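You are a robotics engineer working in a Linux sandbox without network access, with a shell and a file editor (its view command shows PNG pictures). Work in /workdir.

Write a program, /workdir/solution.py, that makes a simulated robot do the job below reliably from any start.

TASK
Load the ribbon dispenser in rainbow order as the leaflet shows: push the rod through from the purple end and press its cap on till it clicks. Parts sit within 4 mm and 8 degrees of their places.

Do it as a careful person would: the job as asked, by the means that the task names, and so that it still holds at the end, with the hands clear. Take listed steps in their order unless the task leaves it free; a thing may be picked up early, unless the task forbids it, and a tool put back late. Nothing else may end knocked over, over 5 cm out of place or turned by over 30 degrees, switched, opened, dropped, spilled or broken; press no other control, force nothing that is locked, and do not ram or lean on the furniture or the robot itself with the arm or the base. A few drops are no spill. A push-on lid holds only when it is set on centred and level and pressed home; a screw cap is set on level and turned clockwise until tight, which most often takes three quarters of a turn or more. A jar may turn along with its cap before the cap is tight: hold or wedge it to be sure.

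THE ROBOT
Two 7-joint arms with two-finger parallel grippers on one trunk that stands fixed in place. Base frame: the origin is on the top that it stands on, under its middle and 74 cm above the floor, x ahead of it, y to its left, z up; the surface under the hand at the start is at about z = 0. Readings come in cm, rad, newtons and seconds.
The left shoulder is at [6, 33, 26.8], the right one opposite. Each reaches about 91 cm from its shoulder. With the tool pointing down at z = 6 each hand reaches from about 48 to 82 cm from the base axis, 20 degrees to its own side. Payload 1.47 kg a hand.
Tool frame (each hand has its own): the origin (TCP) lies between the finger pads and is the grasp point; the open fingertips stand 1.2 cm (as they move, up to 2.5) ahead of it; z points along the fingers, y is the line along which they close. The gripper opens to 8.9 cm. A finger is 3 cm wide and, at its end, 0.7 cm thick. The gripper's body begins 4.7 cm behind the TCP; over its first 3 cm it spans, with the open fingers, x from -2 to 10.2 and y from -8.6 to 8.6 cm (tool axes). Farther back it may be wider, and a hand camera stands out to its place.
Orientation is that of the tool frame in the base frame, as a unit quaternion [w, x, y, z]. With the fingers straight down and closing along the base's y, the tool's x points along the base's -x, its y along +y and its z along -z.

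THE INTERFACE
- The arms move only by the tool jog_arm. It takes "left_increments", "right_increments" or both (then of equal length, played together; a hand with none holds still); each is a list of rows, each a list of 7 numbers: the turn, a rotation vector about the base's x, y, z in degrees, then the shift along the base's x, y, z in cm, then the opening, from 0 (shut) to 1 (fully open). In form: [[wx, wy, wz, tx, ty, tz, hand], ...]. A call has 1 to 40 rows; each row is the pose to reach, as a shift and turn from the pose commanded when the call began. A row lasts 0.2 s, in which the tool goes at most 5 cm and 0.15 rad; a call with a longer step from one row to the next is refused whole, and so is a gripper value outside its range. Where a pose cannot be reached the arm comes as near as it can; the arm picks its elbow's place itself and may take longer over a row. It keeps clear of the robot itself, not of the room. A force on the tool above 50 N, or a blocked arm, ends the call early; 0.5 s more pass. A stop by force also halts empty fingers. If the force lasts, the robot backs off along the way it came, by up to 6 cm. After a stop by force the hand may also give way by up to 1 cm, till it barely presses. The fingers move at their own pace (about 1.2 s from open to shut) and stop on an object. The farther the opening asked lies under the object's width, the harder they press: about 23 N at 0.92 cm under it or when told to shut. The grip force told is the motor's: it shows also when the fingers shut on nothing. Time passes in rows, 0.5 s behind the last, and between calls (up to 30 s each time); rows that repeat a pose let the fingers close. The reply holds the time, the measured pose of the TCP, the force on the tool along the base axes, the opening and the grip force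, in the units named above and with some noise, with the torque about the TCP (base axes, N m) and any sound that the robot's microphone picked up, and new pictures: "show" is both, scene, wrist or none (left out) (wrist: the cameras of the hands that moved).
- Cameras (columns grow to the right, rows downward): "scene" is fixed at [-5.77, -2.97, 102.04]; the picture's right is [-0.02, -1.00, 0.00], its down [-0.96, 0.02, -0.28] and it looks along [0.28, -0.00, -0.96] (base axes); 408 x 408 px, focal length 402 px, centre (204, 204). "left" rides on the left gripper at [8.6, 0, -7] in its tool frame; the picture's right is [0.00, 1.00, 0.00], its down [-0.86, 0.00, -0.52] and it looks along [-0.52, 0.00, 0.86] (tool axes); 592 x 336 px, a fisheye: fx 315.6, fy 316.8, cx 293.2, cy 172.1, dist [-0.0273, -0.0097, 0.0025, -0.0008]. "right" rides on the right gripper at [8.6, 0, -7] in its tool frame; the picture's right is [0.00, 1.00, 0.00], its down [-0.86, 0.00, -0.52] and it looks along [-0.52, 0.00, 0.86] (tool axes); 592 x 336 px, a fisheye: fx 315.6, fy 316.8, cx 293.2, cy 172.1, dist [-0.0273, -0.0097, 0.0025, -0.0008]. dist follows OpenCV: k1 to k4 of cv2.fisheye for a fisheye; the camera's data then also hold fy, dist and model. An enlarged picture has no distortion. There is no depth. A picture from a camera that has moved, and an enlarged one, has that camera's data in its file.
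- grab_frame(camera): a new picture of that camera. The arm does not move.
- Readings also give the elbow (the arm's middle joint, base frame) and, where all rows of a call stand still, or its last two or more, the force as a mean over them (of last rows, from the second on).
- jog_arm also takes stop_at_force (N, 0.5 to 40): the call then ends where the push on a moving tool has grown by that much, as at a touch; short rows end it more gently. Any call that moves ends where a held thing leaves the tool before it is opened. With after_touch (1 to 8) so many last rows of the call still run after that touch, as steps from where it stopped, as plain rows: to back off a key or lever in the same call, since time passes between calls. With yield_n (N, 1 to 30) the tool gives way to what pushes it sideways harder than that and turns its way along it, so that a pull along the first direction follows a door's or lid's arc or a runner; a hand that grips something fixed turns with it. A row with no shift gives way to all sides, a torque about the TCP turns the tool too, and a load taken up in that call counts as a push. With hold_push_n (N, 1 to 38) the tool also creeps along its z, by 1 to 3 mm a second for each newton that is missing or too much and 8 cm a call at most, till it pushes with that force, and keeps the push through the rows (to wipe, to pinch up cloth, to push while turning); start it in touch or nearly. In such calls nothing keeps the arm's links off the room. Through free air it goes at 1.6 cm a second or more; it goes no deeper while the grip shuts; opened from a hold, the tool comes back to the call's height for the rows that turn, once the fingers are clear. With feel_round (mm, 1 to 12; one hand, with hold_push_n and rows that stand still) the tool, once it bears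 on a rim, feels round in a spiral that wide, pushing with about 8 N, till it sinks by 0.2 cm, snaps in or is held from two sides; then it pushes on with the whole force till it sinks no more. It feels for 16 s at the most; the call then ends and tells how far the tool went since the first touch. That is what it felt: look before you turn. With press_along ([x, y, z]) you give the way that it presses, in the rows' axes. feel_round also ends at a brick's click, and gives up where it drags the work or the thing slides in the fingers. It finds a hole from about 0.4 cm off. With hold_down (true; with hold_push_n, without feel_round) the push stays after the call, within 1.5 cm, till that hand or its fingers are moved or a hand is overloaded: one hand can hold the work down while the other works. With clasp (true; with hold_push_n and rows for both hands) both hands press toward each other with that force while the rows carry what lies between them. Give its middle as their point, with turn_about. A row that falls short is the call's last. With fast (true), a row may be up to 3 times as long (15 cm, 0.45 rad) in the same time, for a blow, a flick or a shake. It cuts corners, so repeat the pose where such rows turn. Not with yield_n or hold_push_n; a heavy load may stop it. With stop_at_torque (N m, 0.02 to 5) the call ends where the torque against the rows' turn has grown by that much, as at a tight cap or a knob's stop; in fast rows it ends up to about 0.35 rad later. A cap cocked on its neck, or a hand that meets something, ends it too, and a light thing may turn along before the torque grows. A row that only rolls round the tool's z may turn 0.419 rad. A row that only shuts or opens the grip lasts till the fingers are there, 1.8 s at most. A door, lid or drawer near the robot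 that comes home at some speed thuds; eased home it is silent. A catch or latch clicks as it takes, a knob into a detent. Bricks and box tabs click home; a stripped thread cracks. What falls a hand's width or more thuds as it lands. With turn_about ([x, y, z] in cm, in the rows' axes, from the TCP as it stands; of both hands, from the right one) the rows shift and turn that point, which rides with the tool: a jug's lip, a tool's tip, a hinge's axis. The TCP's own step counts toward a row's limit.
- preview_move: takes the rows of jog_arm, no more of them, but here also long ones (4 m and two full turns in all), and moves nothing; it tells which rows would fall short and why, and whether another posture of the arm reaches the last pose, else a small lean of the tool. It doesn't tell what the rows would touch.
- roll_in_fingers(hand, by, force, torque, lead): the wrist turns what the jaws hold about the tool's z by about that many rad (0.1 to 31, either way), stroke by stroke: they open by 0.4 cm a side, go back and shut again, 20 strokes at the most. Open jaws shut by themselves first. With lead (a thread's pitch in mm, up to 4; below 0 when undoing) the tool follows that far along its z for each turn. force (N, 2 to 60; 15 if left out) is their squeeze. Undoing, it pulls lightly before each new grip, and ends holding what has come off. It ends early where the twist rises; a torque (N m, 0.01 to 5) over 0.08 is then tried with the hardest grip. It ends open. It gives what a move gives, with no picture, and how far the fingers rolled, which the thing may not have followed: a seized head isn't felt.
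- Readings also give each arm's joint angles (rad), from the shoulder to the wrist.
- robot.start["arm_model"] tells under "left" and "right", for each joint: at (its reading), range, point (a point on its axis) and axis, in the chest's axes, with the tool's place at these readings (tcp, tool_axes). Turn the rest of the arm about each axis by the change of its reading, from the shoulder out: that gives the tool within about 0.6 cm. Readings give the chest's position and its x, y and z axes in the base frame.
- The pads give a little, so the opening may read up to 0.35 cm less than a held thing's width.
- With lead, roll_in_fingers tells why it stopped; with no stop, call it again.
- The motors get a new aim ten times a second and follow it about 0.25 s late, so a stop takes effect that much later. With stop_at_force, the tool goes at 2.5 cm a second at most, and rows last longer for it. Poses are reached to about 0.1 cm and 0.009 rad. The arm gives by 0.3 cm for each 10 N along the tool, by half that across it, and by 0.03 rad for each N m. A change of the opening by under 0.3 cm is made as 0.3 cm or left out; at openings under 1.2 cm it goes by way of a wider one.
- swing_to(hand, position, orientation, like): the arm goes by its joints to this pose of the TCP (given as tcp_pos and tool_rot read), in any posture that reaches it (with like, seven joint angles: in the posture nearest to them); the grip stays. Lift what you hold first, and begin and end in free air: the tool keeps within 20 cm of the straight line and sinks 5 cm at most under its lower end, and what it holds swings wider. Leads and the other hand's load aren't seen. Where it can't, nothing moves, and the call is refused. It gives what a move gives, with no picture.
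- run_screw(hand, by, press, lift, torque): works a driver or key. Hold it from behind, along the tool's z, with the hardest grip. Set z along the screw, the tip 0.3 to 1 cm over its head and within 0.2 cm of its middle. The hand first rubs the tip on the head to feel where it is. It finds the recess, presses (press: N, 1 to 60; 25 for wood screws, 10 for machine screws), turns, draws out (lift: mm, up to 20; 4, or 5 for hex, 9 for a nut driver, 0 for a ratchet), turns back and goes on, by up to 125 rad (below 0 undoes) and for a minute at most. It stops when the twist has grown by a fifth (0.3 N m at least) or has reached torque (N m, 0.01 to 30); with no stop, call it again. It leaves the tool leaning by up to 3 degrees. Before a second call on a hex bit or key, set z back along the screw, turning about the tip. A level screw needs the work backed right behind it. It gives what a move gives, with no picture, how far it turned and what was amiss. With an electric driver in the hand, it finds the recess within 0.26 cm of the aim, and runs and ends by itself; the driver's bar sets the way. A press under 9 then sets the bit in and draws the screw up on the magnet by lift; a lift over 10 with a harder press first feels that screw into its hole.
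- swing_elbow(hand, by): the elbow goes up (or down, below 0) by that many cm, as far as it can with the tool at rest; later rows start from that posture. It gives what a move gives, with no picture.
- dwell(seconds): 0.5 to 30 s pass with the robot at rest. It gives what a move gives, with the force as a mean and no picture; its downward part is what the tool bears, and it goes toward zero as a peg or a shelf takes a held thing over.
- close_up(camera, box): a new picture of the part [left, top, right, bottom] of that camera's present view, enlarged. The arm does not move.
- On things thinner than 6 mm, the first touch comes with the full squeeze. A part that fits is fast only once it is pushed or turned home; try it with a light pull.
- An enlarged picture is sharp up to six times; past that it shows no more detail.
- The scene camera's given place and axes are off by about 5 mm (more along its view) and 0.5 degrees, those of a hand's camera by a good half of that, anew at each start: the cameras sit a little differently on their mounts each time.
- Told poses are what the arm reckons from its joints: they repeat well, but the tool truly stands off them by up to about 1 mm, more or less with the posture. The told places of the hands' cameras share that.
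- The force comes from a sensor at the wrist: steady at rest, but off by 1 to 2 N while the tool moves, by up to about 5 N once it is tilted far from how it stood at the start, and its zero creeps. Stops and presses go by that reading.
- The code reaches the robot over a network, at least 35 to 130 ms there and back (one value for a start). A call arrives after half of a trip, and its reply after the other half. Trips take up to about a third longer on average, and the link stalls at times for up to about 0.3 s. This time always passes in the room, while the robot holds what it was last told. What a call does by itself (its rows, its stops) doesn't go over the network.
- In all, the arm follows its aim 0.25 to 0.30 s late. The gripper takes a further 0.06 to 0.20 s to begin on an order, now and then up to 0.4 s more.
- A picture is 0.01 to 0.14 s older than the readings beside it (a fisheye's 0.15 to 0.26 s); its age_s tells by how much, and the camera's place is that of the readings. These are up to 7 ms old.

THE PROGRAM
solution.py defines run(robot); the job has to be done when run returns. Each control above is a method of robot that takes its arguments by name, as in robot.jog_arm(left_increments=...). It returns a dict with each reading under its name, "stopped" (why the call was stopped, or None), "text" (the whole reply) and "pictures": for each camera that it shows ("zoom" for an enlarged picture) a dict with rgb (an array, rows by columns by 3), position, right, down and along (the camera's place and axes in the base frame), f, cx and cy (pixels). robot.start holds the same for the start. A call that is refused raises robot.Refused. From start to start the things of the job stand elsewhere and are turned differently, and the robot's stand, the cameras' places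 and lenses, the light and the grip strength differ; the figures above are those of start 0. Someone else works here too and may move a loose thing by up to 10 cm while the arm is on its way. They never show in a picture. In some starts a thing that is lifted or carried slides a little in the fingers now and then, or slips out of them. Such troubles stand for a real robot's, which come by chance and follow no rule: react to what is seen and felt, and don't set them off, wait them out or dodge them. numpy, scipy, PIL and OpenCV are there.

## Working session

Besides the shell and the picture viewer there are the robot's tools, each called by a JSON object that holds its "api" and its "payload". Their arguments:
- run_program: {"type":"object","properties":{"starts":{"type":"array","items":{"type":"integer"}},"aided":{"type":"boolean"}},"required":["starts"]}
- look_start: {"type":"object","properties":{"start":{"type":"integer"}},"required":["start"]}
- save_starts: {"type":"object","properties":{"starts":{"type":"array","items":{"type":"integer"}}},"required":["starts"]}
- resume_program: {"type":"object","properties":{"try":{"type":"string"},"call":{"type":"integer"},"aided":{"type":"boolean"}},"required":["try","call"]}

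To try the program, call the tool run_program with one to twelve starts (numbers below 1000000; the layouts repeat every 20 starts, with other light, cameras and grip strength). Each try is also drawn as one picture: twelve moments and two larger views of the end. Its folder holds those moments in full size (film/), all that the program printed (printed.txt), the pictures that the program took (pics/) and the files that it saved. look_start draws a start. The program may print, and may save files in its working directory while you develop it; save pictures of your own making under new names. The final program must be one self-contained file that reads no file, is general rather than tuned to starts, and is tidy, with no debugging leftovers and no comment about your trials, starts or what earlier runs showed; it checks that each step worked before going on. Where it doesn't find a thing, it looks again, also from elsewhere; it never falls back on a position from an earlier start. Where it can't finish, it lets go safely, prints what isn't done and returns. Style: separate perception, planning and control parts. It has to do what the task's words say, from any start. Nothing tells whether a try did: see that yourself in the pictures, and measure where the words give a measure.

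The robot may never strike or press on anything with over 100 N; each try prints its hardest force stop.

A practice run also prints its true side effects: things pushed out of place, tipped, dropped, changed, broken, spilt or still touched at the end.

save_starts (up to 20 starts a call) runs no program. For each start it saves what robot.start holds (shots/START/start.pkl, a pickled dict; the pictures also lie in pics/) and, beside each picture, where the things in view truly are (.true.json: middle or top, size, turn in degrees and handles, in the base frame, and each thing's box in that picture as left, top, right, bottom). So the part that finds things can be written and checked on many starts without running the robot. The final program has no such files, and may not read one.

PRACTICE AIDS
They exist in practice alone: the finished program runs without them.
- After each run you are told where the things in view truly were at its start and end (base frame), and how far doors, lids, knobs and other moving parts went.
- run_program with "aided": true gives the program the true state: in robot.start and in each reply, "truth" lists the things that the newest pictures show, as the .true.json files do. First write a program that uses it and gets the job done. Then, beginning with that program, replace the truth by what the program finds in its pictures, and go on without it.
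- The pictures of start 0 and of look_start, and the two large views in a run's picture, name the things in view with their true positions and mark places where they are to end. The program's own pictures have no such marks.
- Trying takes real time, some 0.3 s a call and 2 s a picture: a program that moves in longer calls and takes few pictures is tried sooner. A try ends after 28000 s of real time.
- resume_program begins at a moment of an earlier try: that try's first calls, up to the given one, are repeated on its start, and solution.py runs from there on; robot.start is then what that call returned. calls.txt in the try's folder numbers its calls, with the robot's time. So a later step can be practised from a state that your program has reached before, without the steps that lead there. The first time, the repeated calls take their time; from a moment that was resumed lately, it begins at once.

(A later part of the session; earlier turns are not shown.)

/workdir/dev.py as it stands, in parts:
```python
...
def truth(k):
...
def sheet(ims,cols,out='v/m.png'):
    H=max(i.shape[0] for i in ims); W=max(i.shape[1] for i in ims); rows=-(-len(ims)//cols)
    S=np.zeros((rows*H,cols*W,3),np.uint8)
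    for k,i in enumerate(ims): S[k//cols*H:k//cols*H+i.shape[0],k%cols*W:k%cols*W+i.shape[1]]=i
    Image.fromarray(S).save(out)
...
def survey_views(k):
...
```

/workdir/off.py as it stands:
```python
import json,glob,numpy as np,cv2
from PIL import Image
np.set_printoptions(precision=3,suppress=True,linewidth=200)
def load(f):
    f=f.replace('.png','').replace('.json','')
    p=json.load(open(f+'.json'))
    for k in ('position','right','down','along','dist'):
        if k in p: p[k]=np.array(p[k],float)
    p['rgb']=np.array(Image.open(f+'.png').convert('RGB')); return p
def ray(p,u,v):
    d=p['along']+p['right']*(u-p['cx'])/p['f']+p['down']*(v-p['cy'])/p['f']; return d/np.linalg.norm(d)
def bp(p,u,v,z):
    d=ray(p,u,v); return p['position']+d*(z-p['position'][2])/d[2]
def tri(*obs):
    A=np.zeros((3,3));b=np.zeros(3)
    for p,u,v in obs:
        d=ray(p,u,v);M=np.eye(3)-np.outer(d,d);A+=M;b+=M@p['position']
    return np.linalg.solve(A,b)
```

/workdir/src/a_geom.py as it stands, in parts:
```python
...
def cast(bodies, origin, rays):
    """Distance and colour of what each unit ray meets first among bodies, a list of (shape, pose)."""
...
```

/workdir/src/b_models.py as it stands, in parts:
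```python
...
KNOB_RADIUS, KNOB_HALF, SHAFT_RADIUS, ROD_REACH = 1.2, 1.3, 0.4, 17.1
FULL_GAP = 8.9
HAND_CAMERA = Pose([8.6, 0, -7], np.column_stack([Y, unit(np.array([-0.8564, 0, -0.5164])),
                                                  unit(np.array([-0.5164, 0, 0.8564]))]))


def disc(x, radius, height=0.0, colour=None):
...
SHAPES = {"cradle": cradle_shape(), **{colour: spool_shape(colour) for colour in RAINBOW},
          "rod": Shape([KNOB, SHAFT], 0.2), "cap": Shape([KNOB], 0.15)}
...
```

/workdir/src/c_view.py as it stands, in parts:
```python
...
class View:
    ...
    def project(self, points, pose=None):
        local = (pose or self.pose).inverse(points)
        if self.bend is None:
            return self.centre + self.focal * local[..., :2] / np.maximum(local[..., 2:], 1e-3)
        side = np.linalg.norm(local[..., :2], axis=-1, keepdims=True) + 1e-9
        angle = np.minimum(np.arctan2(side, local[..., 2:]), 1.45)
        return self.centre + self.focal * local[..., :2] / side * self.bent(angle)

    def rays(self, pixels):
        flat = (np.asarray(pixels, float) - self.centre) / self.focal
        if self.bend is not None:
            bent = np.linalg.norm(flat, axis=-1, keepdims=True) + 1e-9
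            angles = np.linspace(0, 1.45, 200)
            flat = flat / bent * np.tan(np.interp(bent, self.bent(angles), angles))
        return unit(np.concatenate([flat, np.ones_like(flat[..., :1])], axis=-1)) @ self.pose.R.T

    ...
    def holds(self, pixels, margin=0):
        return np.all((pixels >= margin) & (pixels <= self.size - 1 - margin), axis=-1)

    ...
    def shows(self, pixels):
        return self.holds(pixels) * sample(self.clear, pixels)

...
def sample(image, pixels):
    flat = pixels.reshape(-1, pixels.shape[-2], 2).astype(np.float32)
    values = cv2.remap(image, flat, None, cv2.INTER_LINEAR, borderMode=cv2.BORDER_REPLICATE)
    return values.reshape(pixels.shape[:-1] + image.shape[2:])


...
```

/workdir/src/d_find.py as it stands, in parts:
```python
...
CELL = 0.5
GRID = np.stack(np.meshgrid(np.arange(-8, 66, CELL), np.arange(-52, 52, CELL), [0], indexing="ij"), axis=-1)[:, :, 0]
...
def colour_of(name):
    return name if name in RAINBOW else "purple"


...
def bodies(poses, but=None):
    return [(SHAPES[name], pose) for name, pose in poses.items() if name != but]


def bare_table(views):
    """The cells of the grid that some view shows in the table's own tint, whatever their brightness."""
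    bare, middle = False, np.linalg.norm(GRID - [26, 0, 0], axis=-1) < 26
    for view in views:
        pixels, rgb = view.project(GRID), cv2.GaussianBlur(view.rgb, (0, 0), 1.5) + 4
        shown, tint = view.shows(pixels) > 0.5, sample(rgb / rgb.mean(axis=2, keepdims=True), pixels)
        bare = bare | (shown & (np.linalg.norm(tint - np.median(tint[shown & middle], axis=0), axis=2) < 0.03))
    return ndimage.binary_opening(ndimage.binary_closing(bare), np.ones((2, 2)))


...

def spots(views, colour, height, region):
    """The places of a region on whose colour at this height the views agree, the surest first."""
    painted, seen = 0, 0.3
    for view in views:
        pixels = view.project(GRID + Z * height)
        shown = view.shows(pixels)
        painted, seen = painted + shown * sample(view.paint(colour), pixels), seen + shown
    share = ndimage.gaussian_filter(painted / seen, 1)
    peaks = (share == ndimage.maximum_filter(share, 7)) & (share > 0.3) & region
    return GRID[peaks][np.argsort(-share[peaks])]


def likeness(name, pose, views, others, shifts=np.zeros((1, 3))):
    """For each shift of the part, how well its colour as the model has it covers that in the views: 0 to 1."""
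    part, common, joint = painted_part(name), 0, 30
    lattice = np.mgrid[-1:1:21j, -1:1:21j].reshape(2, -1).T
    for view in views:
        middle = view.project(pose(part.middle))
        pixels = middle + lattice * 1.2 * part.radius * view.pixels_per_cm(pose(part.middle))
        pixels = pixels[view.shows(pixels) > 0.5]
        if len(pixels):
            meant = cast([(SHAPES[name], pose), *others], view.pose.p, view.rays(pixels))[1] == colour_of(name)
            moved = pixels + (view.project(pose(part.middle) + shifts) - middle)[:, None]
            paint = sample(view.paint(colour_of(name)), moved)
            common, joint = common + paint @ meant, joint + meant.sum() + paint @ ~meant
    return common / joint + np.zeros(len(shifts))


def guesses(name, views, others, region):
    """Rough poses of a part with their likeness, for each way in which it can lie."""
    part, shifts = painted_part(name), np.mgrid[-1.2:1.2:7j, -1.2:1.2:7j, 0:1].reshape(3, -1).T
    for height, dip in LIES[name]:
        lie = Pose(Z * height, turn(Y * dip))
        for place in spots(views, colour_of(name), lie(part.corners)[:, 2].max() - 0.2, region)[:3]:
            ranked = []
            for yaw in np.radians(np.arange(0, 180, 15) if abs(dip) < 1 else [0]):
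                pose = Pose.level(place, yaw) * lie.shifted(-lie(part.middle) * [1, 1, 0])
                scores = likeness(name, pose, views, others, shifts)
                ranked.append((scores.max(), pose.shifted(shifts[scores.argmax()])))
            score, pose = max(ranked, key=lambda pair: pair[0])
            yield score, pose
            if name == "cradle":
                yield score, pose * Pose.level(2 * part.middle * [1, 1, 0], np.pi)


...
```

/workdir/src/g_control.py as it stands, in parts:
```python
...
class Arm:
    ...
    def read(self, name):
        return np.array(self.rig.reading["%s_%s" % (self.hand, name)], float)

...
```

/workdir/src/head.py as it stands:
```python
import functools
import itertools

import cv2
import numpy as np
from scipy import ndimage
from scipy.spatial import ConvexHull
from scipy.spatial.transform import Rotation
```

View /workdir/v/m.png

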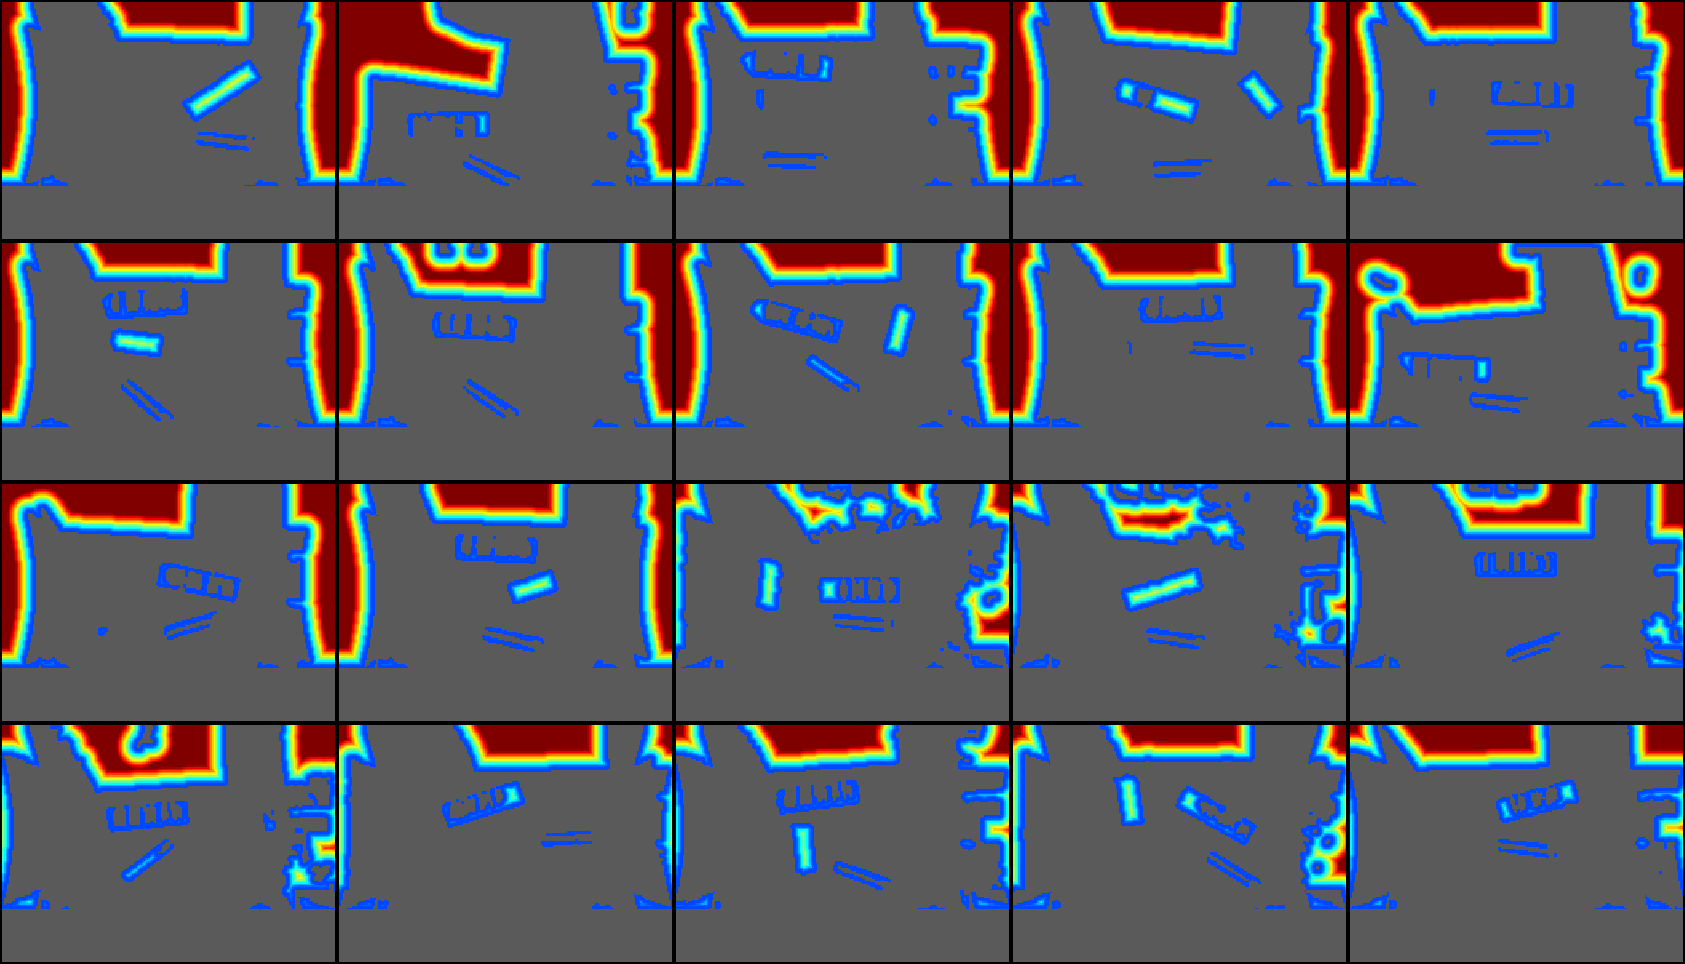

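```bash
cd /workdir; cat > m3.py <<'E'
exec(open('dev.py').read())
ims=[]
for k in (12,13):
    V=survey_views(k); a=[];b=[]
    for v in V:
        middle=np.linalg.norm(GRID - [26, 0, 0], axis=-1) < 26
        px=v.project(GRID); rgb=cv2.GaussianBlur(v.rgb, (0, 0), 1.5) + 4; t=rgb/rgb.mean(2,keepdims=True)
        med=np.median(sample(t,px)[(v.shows(px)>.5)&middle],0)
        a.append(cv2.resize(np.clip(v.rgb*1.4,0,255).astype(np.uint8),(296,168)))
        b.append(cv2.resize(np.clip(128+(t-med)*1500,0,255).astype(np.uint8),(296,168)))
    ims+=a+b
sheet(ims,6)
E
python3 m3.py
```

```text
(no output)
```

View /workdir/v/m.png

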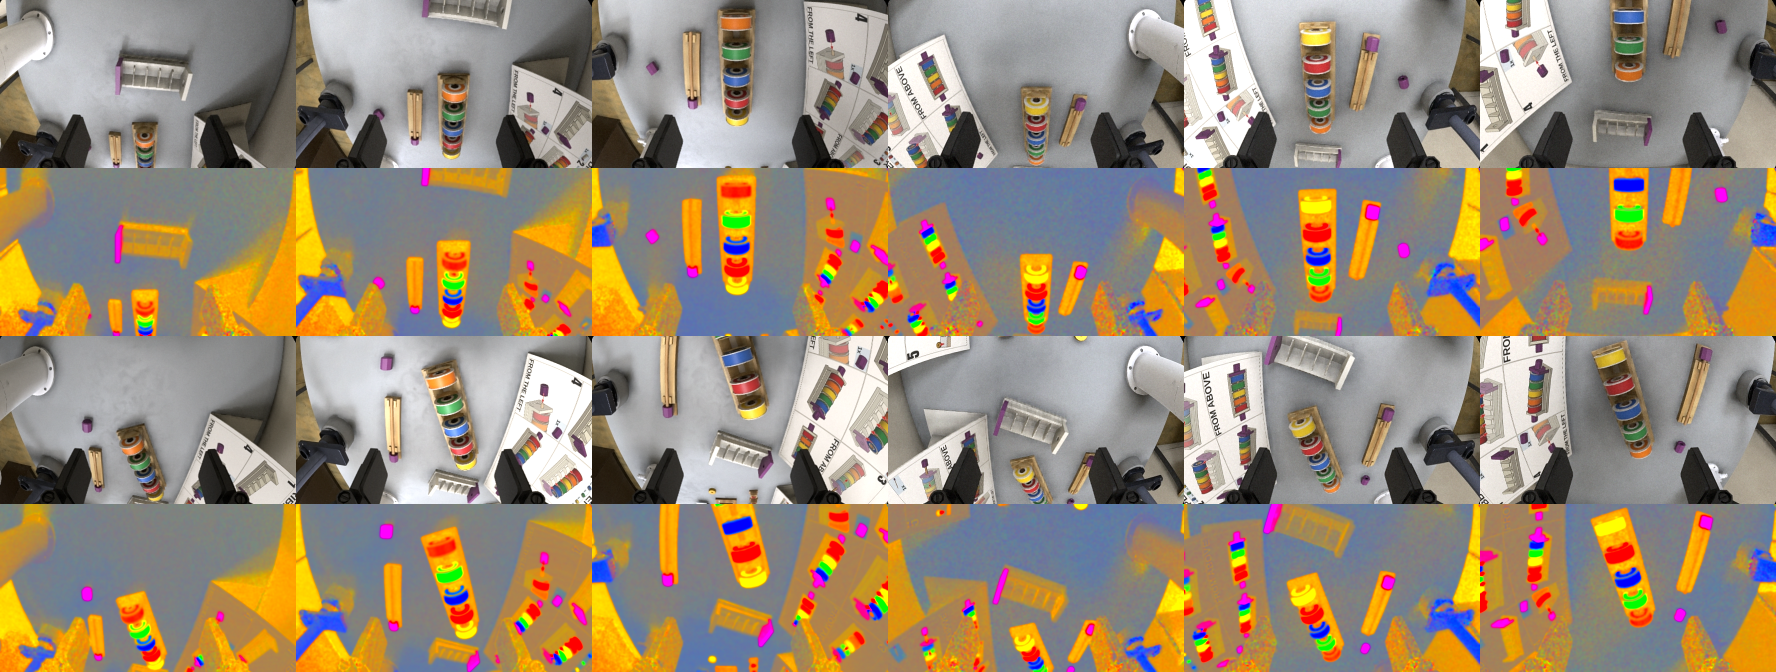

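```bash
cd /workdir; python3 - <<'E'
s=open('src/d_find.py').read()
a=s.index('def bare_table'); b=s.index('def spots')
s=s[:a]+'''def bare_pixels(view):
    """The smooth stretches of the picture that have the tint of the largest one, which is table."""
    soft = np.log(cv2.GaussianBlur(view.rgb, (0, 0), 1.2) + 12)
    tint = cv2.GaussianBlur(soft - soft.mean(axis=2, keepdims=True), (0, 0), 1.2)
    rough = np.hypot(*np.gradient(soft.mean(axis=2))) + 2 * np.linalg.norm(np.gradient(tint, axis=(0, 1)), axis=(0, 3))
    labels, count = ndimage.label(ndimage.binary_opening(rough < 0.025, np.ones((4, 4))) & (view.clear > 0))
    sizes = np.bincount(labels.ravel())
    tints = np.column_stack([np.bincount(labels.ravel(), tint[..., k].ravel()) for k in range(3)]) / sizes[:, None]
    table = tints[1 + sizes[1:].argmax()]
    alike = (np.linalg.norm(tints - table, axis=1) < 0.02) & (sizes > 300) & (np.arange(count + 1) > 0)
    bare = alike[labels] & (np.linalg.norm(tint - table, axis=2) < 0.06)
    return cv2.dilate(bare.astype(np.float32), np.ones((5, 5)))


def bare_table(views):
    """The cells of the grid that some view shows as bare table."""
    places = [view.project(GRID) for view in views]
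    return np.any([view.holds(at) & (sample(bare_pixels(view), at) > 0.5) for view, at in zip(views, places)], axis=0)


def clutter(views, bare, known):
    """The height of whatever else stands on the table, taken to rise steeply from its outline."""
    seen, covered = False, False
    for view in views:
        mask = np.zeros(view.rgb.shape[:2], np.float32)
        for shape, pose in bodies(known):
            for solid in shape.solids if pose(shape.corners)[:, 2].min() < 0.45 else ():
                cv2.fillConvexPoly(mask, cv2.convexHull(view.project(pose(solid.corners)).round().astype(np.int32)), 1)
        pixels = view.project(GRID)
        shown, hidden = view.shows(pixels) > 0.5, sample(cv2.dilate(mask, np.ones((9, 9))), pixels) > 0.5
        seen, covered = seen | (shown & ~hidden), covered | (shown & hidden)
    near = np.any([np.linalg.norm(GRID - [x, y, 0], axis=-1) < radius + 4 for x, y, radius, _ in FIXTURES], axis=0)
    taken = ndimage.binary_opening(~bare & (seen | ~covered) & ~near & (GRID[..., 0] > 6), np.ones((3, 3)))
    return np.where(taken, np.maximum(1.8 * CELL * ndimage.distance_transform_edt(taken), 2.4), 0)


'''+s[b:]
s=s.replace("region)[:3]","region)[:6 if name == \"cradle\" else 3]")
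s=s.replace('''        if len(pixels):
            meant = cast([(SHAPES[name], pose), *others], view.pose.p, view.rays(pixels))[1] == colour_of(name)
            moved = pixels + (view.project(pose(part.middle) + shifts) - middle)[:, None]
''','''        depth, colour = cast([(SHAPES[name], pose)], view.pose.p, view.rays(pixels))
        nearest, its_colour = cast(others, view.pose.p, view.rays(pixels))
        telling = (nearest >= depth) & (its_colour != colour_of(name)) | (depth < nearest)
        if telling.any():
            meant = colour[telling] == colour_of(name)
            moved = pixels[telling] + (view.project(pose(part.middle) + shifts) - middle)[:, None]
''')
s=s.replace("(nearest >= depth) & (its_colour != colour_of(name)) | (depth < nearest)","np.where(np.isinf(depth), its_colour != colour_of(name), depth < nearest)")
open('src/d_find.py','w').write(s)
s=open('src/b_models.py').read()
s=s.replace('''FULL_GAP = 8.9
''','''FULL_GAP = 8.9
# The robot's own post with its bracket and the bases of its arms, as round columns: x, y, radius, height.
FIXTURES = ((-0.7, 0, 2.8, 40), (0, 0, 5, 10), (5.5, 0.9, 2.2, 10.3), (5.5, -0.9, 2.2, 10.3),
            (6, 33, 6.5, 40), (6, -33, 6.5, 40))
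''')
open('src/b_models.py','w').write(s)
E
cat > m4.py <<'E'
exec(open('dev.py').read())
ims=[]
for k in range(20):
    V=survey_views(k); P,T=truth(k); H=clutter(V,bare_table(V),P)
    im=cv2.applyColorMap(np.clip(H/12*255,0,255).astype(np.uint8),cv2.COLORMAP_JET)[...,::-1].copy(); im[H==0]=(90,90,90)
    ims.append(np.pad(cv2.resize(im[::-1,::-1],None,fx=1.6,fy=1.6,interpolation=cv2.INTER_NEAREST),((2,2),(2,2),(0,0))))
sheet(ims,5)
E
time python3 m4.py
```

```text
real	0m20.066s
user	0m18.722s
sys	0m0.638s
```

View /workdir/v/m.png

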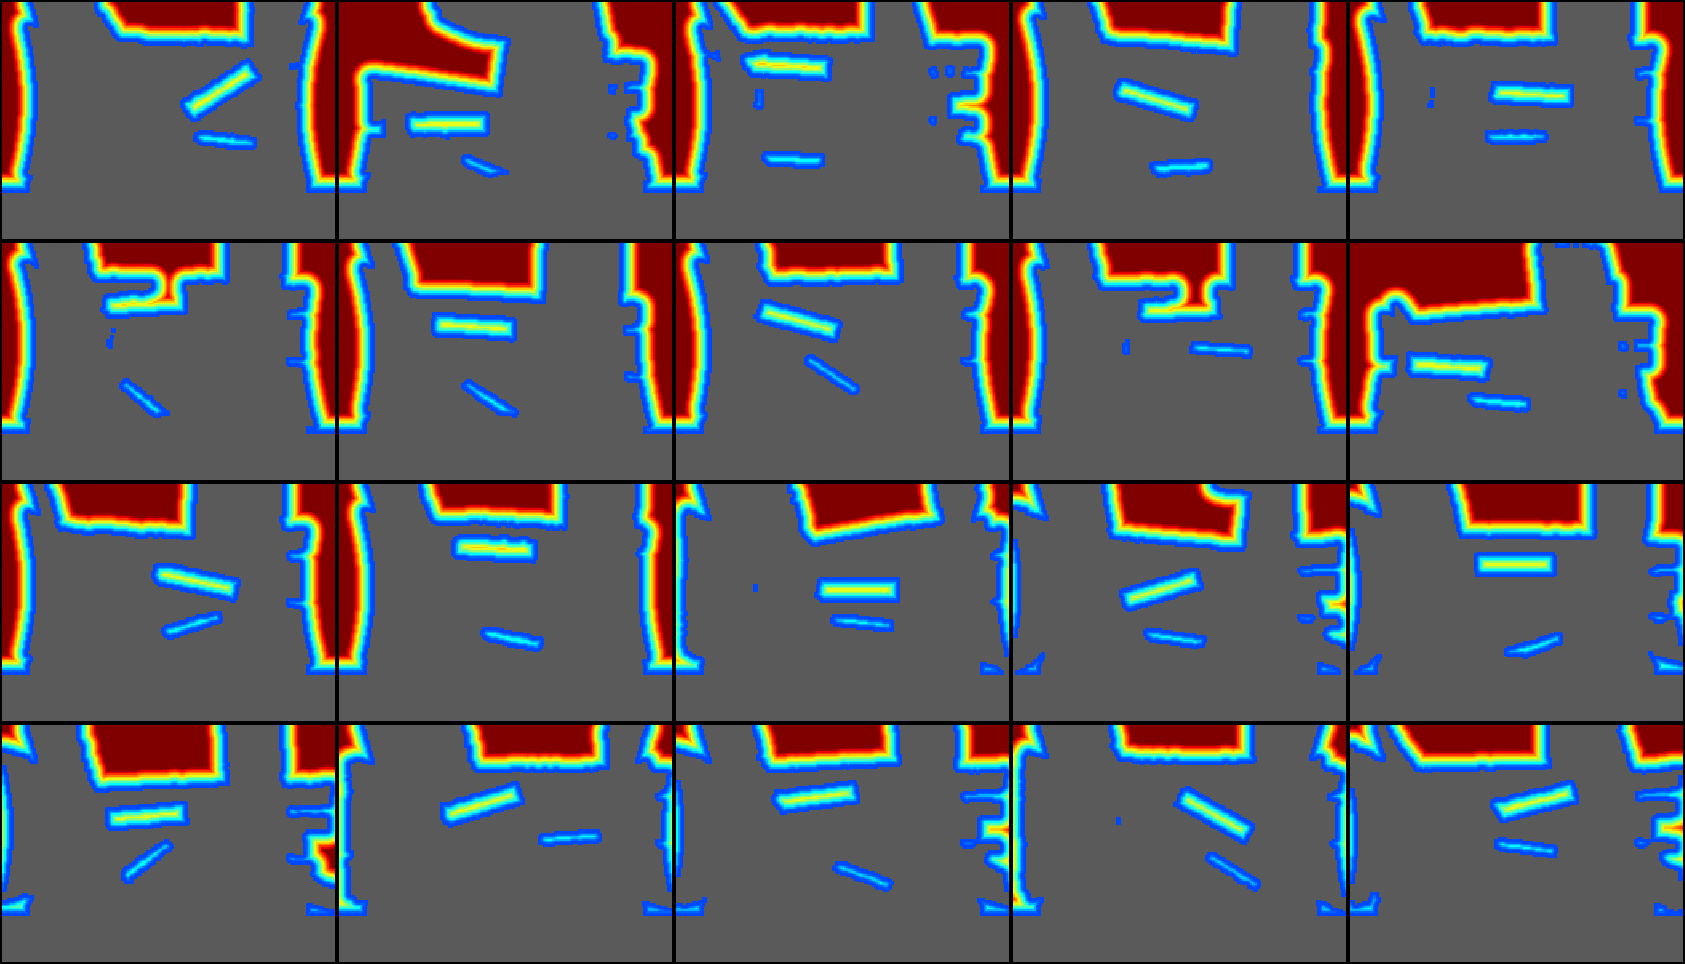

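```bash
cd /workdir && ls && wc -l src/* && cat build.sh && cat src/head.py src/a_geom.py src/b_models.py
```

```text
build.sh
cal1.pkl
cal1.py
cal2.py
cal3.pkl
cal3.py
cal4.py
cal5.pkl
cal5.py
colstat.py
d1.py
dev.py
dimfit.py
f1.py
k1.py
k2.py
lib0.py
m1.py
m2.py
m3.py
m4.py
mont.py
off.py
pics
runs
shots
solution.py
src
start0
t_survey.py
v
  132 src/a_geom.py
   84 src/b_models.py
  185 src/c_view.py
  155 src/d_find.py
   55 src/e_kin.py
   97 src/g_control.py
    8 src/head.py
  716 total
#!/bin/bash
# usage: build.sh out files...
out=$1; shift
python3 - "$out" "$@" <<'PY'
import sys
open(sys.argv[1],'w').write('\n\n\n'.join(open(f).read().strip('\n') for f in sys.argv[2:])+'\n')
PY
import functools
import itertools

import cv2
import numpy as np
from scipy import ndimage
from scipy.spatial import ConvexHull
from scipy.spatial.transform import Rotation
# ---------------------------------------------------------------- geometry

X, Y, Z = np.eye(3)


def unit(v):
    return v / np.linalg.norm(v, axis=-1, keepdims=True)


def turn(vector):
    """The rotation matrix of a rotation vector in rad."""
    return cv2.Rodrigues(np.array(vector, float))[0]


def turn_vector(rotation):
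    return Rotation.from_matrix(rotation).as_rotvec()


def wrap(angle):
    return (angle + np.pi) % (2 * np.pi) - np.pi


class Pose:
    """A place p (cm) and a rotation R, whose columns are the axes."""

    def __init__(self, p=(0, 0, 0), R=np.eye(3)):
        self.p, self.R = np.array(p, float), np.array(R, float)

    @staticmethod
    def level(p, yaw):
        return Pose(p, turn(Z * yaw))

    def __mul__(self, other):
        return Pose(self(other.p), self.R @ other.R)

    def __call__(self, points):
        return np.asarray(points, float) @ self.R.T + self.p

    def __repr__(self):
        return "[%.2f %.2f %.2f] heading %.1f slope %.1f" % (
            *self.p, np.degrees(self.yaw), np.degrees(np.arcsin(np.clip(self.axis[2], -1, 1))))

    @property
    def inverse(self):
        return Pose(-self.R.T @ self.p, self.R.T)

    @property
    def axis(self):
        return self.R[:, 0]

    @property
    def yaw(self):
        return np.arctan2(self.R[1, 0], self.R[0, 0])

    @property
    def upright(self):
        """Rolled about its x so that its z points up as far as it can."""
        return self * Pose(R=turn(X * np.arctan2(-self.R[2, 1], self.R[2, 2])))

    def shifted(self, by):
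        return Pose(self.p + by, self.R)

    def nudged(self, change):
        """Shifted by change[:3] and turned by change[3:], both in its own axes."""
        return self * Pose(change[:3], turn(change[3:]))

    def apart(self, other):
        """The distance (cm) and the angle (rad) to another pose."""
        return np.linalg.norm(self.p - other.p), np.linalg.norm(turn_vector(self.R.T @ other.R))


class Solid:
    """A convex body of one colour, with the edges that a picture can show."""

    def __init__(self, corners, colour=None, traced=True):
        self.corners, self.colour, self.traced = np.array(corners, float), colour, traced
        hull = ConvexHull(self.corners)
        self.planes, face = np.unique(hull.equations.round(5) + 0.0, axis=0, return_inverse=True)
        face = face.ravel()
        edges = [(*np.delete(triangle, k), face[i], face[j])
                 for i, triangle in enumerate(hull.simplices) for k, j in enumerate(hull.neighbors[i])
                 if i < j and hull.equations[i, :3] @ hull.equations[j, :3] < 0.9999]
        self.edges = np.array(edges)


def box(x, y, z, colour=None, traced=True):
    return Solid([(a, b, c) for a in x for b in y for c in z], colour, traced)


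def lathe(profile, sides, colour=None, traced=True):
    """A prism about the x axis, flat on top; the profile lists (x, distance of the flats)."""
    angles = (np.arange(sides) + 0.5) * 2 * np.pi / sides
    corner = 1 / np.cos(np.pi / sides) if sides < 12 else 1
    return Solid([(x, r * corner * np.sin(a), r * corner * np.cos(a)) for x, r in profile for a in angles],
                 colour, traced)


class Shape:
    """A rigid group of solids, with sample points along their edges."""

    def __init__(self, solids, spacing=0.3):
        self.solids = solids
        self.corners = np.concatenate([s.corners for s in solids])
        self.middle = (self.corners.min(axis=0) + self.corners.max(axis=0)) / 2
        self.radius = np.linalg.norm(self.corners - self.middle, axis=1).max()
        samples = []
        for solid in (s for s in solids if s.traced):
            for a, b, one, other in solid.edges:
                start, line = solid.corners[a], solid.corners[b] - solid.corners[a]
                count = max(1, round(np.linalg.norm(line) / spacing))
                samples += [(start + line * (k + 0.5) / count, unit(line),
                             solid.planes[one, :3], solid.planes[other, :3]) for k in range(count)]
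        self.points, self.tangents, self.normal_a, self.normal_b = np.reshape(samples, (-1, 4, 3)).swapaxes(0, 1)
        self.sharp = np.sum(self.normal_a * self.normal_b, axis=1) < 0.85


def cast(bodies, origin, rays):
    """Distance and colour of what each unit ray meets first among bodies, a list of (shape, pose)."""
    depth, colour = np.full(len(rays), np.inf), np.full(len(rays), "", object)
    for shape, pose in bodies:
        start, local = pose.inverse(origin), rays @ pose.R
        if np.linalg.norm(np.cross(local, shape.middle - start), axis=1).min(initial=np.inf) > shape.radius:
            continue
        for solid in shape.solids:
            slope = local @ solid.planes[:, :3].T
            slope[slope == 0] = 1e-12
            reach = -(solid.planes[:, :3] @ start + solid.planes[:, 3]) / slope
            enter = np.where(slope < 0, reach, -np.inf).max(axis=1)
            leave = np.where(slope > 0, reach, np.inf).min(axis=1)
            hit = (enter > 0) & (enter < leave) & (enter < depth)
            depth[hit], colour[hit] = enter[hit], solid.colour or "plain"
    return depth, colour
# ---------------------------------------------------------------- the things and the robot, in cm
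# Every part has its x along the rod's line: the cradle's toward its purple wall, the rod's from the
# middle of its knob toward its tip, and the cap's toward its hole.

RAINBOW = ("red", "orange", "yellow", "green", "blue")  # from the white wall to the purple one
SLOT_PITCH, AXLE_HEIGHT = 2.6, 4.2
WALL_INSIDE, WALL_OUTSIDE, WALL_WIDTH, TROUGH_WIDTH = 6.35, 7.25, 6.3, 6.0
SPOOL_RADIUS, SPOOL_HALF = 2.65, 1.05
KNOB_RADIUS, KNOB_HALF, SHAFT_RADIUS, ROD_REACH = 1.2, 1.3, 0.4, 17.1
FULL_GAP = 8.9
# The robot's own post with its bracket and the bases of its arms, as round columns: x, y, radius, height.
FIXTURES = ((-0.7, 0, 2.8, 40), (0, 0, 5, 10), (5.5, 0.9, 2.2, 10.3), (5.5, -0.9, 2.2, 10.3),
            (6, 33, 6.5, 40), (6, -33, 6.5, 40))
HAND_CAMERA = Pose([8.6, 0, -7], np.column_stack([Y, unit(np.array([-0.8564, 0, -0.5164])),
                                                  unit(np.array([-0.5164, 0, 0.8564]))]))


def disc(x, radius, height=0.0, colour=None):
    """A circle drawn on a face that looks along x, away from the part's middle."""
    return Solid(lathe([(x - 0.005, radius), (x + 0.005, radius)], 20).corners + Z * height, colour)


def cradle_shape():
    solids = [box((-7.5, 7.5), (-3.6, 3.6), (0, 1.25), traced=False)]
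    for side, colour in ((1, "purple"), (-1, None)):
        solids.append(box((side * WALL_INSIDE, side * WALL_OUTSIDE), (-WALL_WIDTH / 2, WALL_WIDTH / 2), (1.25, 5.8), colour))
        solids.append(Solid([(x, side * y, z) for x in (-WALL_OUTSIDE - 0.01, WALL_OUTSIDE + 0.01)
                             for y, z in ((3.0, 1.25), (3.0, 2.7), (2.5, 2.7), (0.5, 1.27))]))
        solids += [disc(x, 0.72 if x == max(side * WALL_INSIDE, side * WALL_OUTSIDE) else 0.46, AXLE_HEIGHT, colour)
                   for x in (side * WALL_INSIDE, side * WALL_OUTSIDE)]
    for k in (-1.5, -0.5, 0.5, 1.5):
        solids.append(Solid([(k * SLOT_PITCH + side * x, y, z) for side in (1, -1) for y in (-2.2, 2.2)
                             for x, z in ((0.155, 1.3), (0.155, 3.17), (0.055, 3.6))]))
    return Shape(solids)


def spool_shape(colour):
    solids = [lathe([(-0.91, 2.5), (0.91, 2.5)], 36, colour)]
    for side in (1, -1):
        solids += [lathe([(side * 0.91, SPOOL_RADIUS), (side * SPOOL_HALF, SPOOL_RADIUS)], 36),
                   disc(side * SPOOL_HALF, 2.06, colour=colour), disc(side * (SPOOL_HALF + 0.01), 1.28),
                   disc(side * (SPOOL_HALF + 0.02), 0.78)]
    return Shape(solids)


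KNOB = lathe([(-KNOB_HALF, 1.0), (-1.1, KNOB_RADIUS), (1.2, KNOB_RADIUS), (KNOB_HALF, 1.1)], 8, "purple")
SHAFT = lathe([(KNOB_HALF, SHAFT_RADIUS), (ROD_REACH - 0.35, SHAFT_RADIUS), (ROD_REACH, 0.17)], 24)
SHAPES = {"cradle": cradle_shape(), **{colour: spool_shape(colour) for colour in RAINBOW},
          "rod": Shape([KNOB, SHAFT], 0.2), "cap": Shape([KNOB], 0.15)}
# The ways in which a part can lie: the height of its origin, and how far its x dips.
LIES = {"cradle": [(0, 0)], "rod": [(2.0, 0), (1.25, 0.05)], "cap": [(KNOB_RADIUS, 0), (KNOB_HALF, -np.pi / 2)],
        **{colour: [(AXLE_HEIGHT, 0), (SPOOL_RADIUS, 0), (SPOOL_HALF, -np.pi / 2)] for colour in RAINBOW}}


def fingertip(gap):
    """How far the fingertips stand ahead of the TCP; they swing on links."""
    return float(np.interp(gap, (0, 0.8, 2.4, 3.5, 5.3, 6.5, 7.7, 8.9), (2.43, 2.5, 2.53, 2.47, 2.24, 2, 1.66, 1.2)))


@functools.cache
def hand_shape(gap):
    """The gripper with its camera and wrist, in the tool's frame."""
    tip, inner = fingertip(gap), gap / 2
    knuckle, behind = np.interp(gap, (0, 2.4, 5.3, 8.9), (5.6, 6.5, 7.6, 8.8)), np.interp(gap, (2.4, 8.9), (4.2, 6.4))
    boxes = [((-2.2, 2.2), (-5.4, 5.4), (-4.2, -7.5)), ((-5.6, 4), (-5.4, 5.4), (-7.5, -13)),
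             ((7, 11.2), (-2.2, 2.2), (-6.4, -12)), ((-4.5, 4.5), (-4.5, 4.5), (-13, -30))]
    solids = [box(*sides, "hand") for sides in boxes]
    for side in (1, -1):
        link = [(inner + 0.6, tip - 2), (inner + 1.5, tip - 2), (inner - 0.3, tip - 5), (knuckle, -behind),
                (knuckle, -behind - 2), (0, -7)]
        solids += [box((-1.65, 1.65), (side * (inner - 0.05), side * (inner + 0.7)), (tip, tip - 4.1), "hand"),
                   Solid([(x, side * y, z) for x in (-1.5, 1.5) for y, z in link], "hand")]
    return Shape(solids, 1.0)


def finger_outline():
    """The ends of the open fingers, exactly as their own camera sees them."""
    solids = []
    for side in (1, -1):
        for width, tip, inner, outer in ((1.41, 1.09, 4.44, 4.64), (1.65, 1.05, 4.64, 5.12)):
            solids.append(Solid([(sign * x, side * y, z) for sign in (1, -1) for y in (inner, outer)
                                 for x, z in ((width - 0.17, tip), (width, tip - 0.17), (width, -2))], "black"))
        solids.append(box((-1.7, 1.7), (side * 4.8, side * 6), (-0.5, -4), "hand", False))
    return Shape(solids, 0.08)
```

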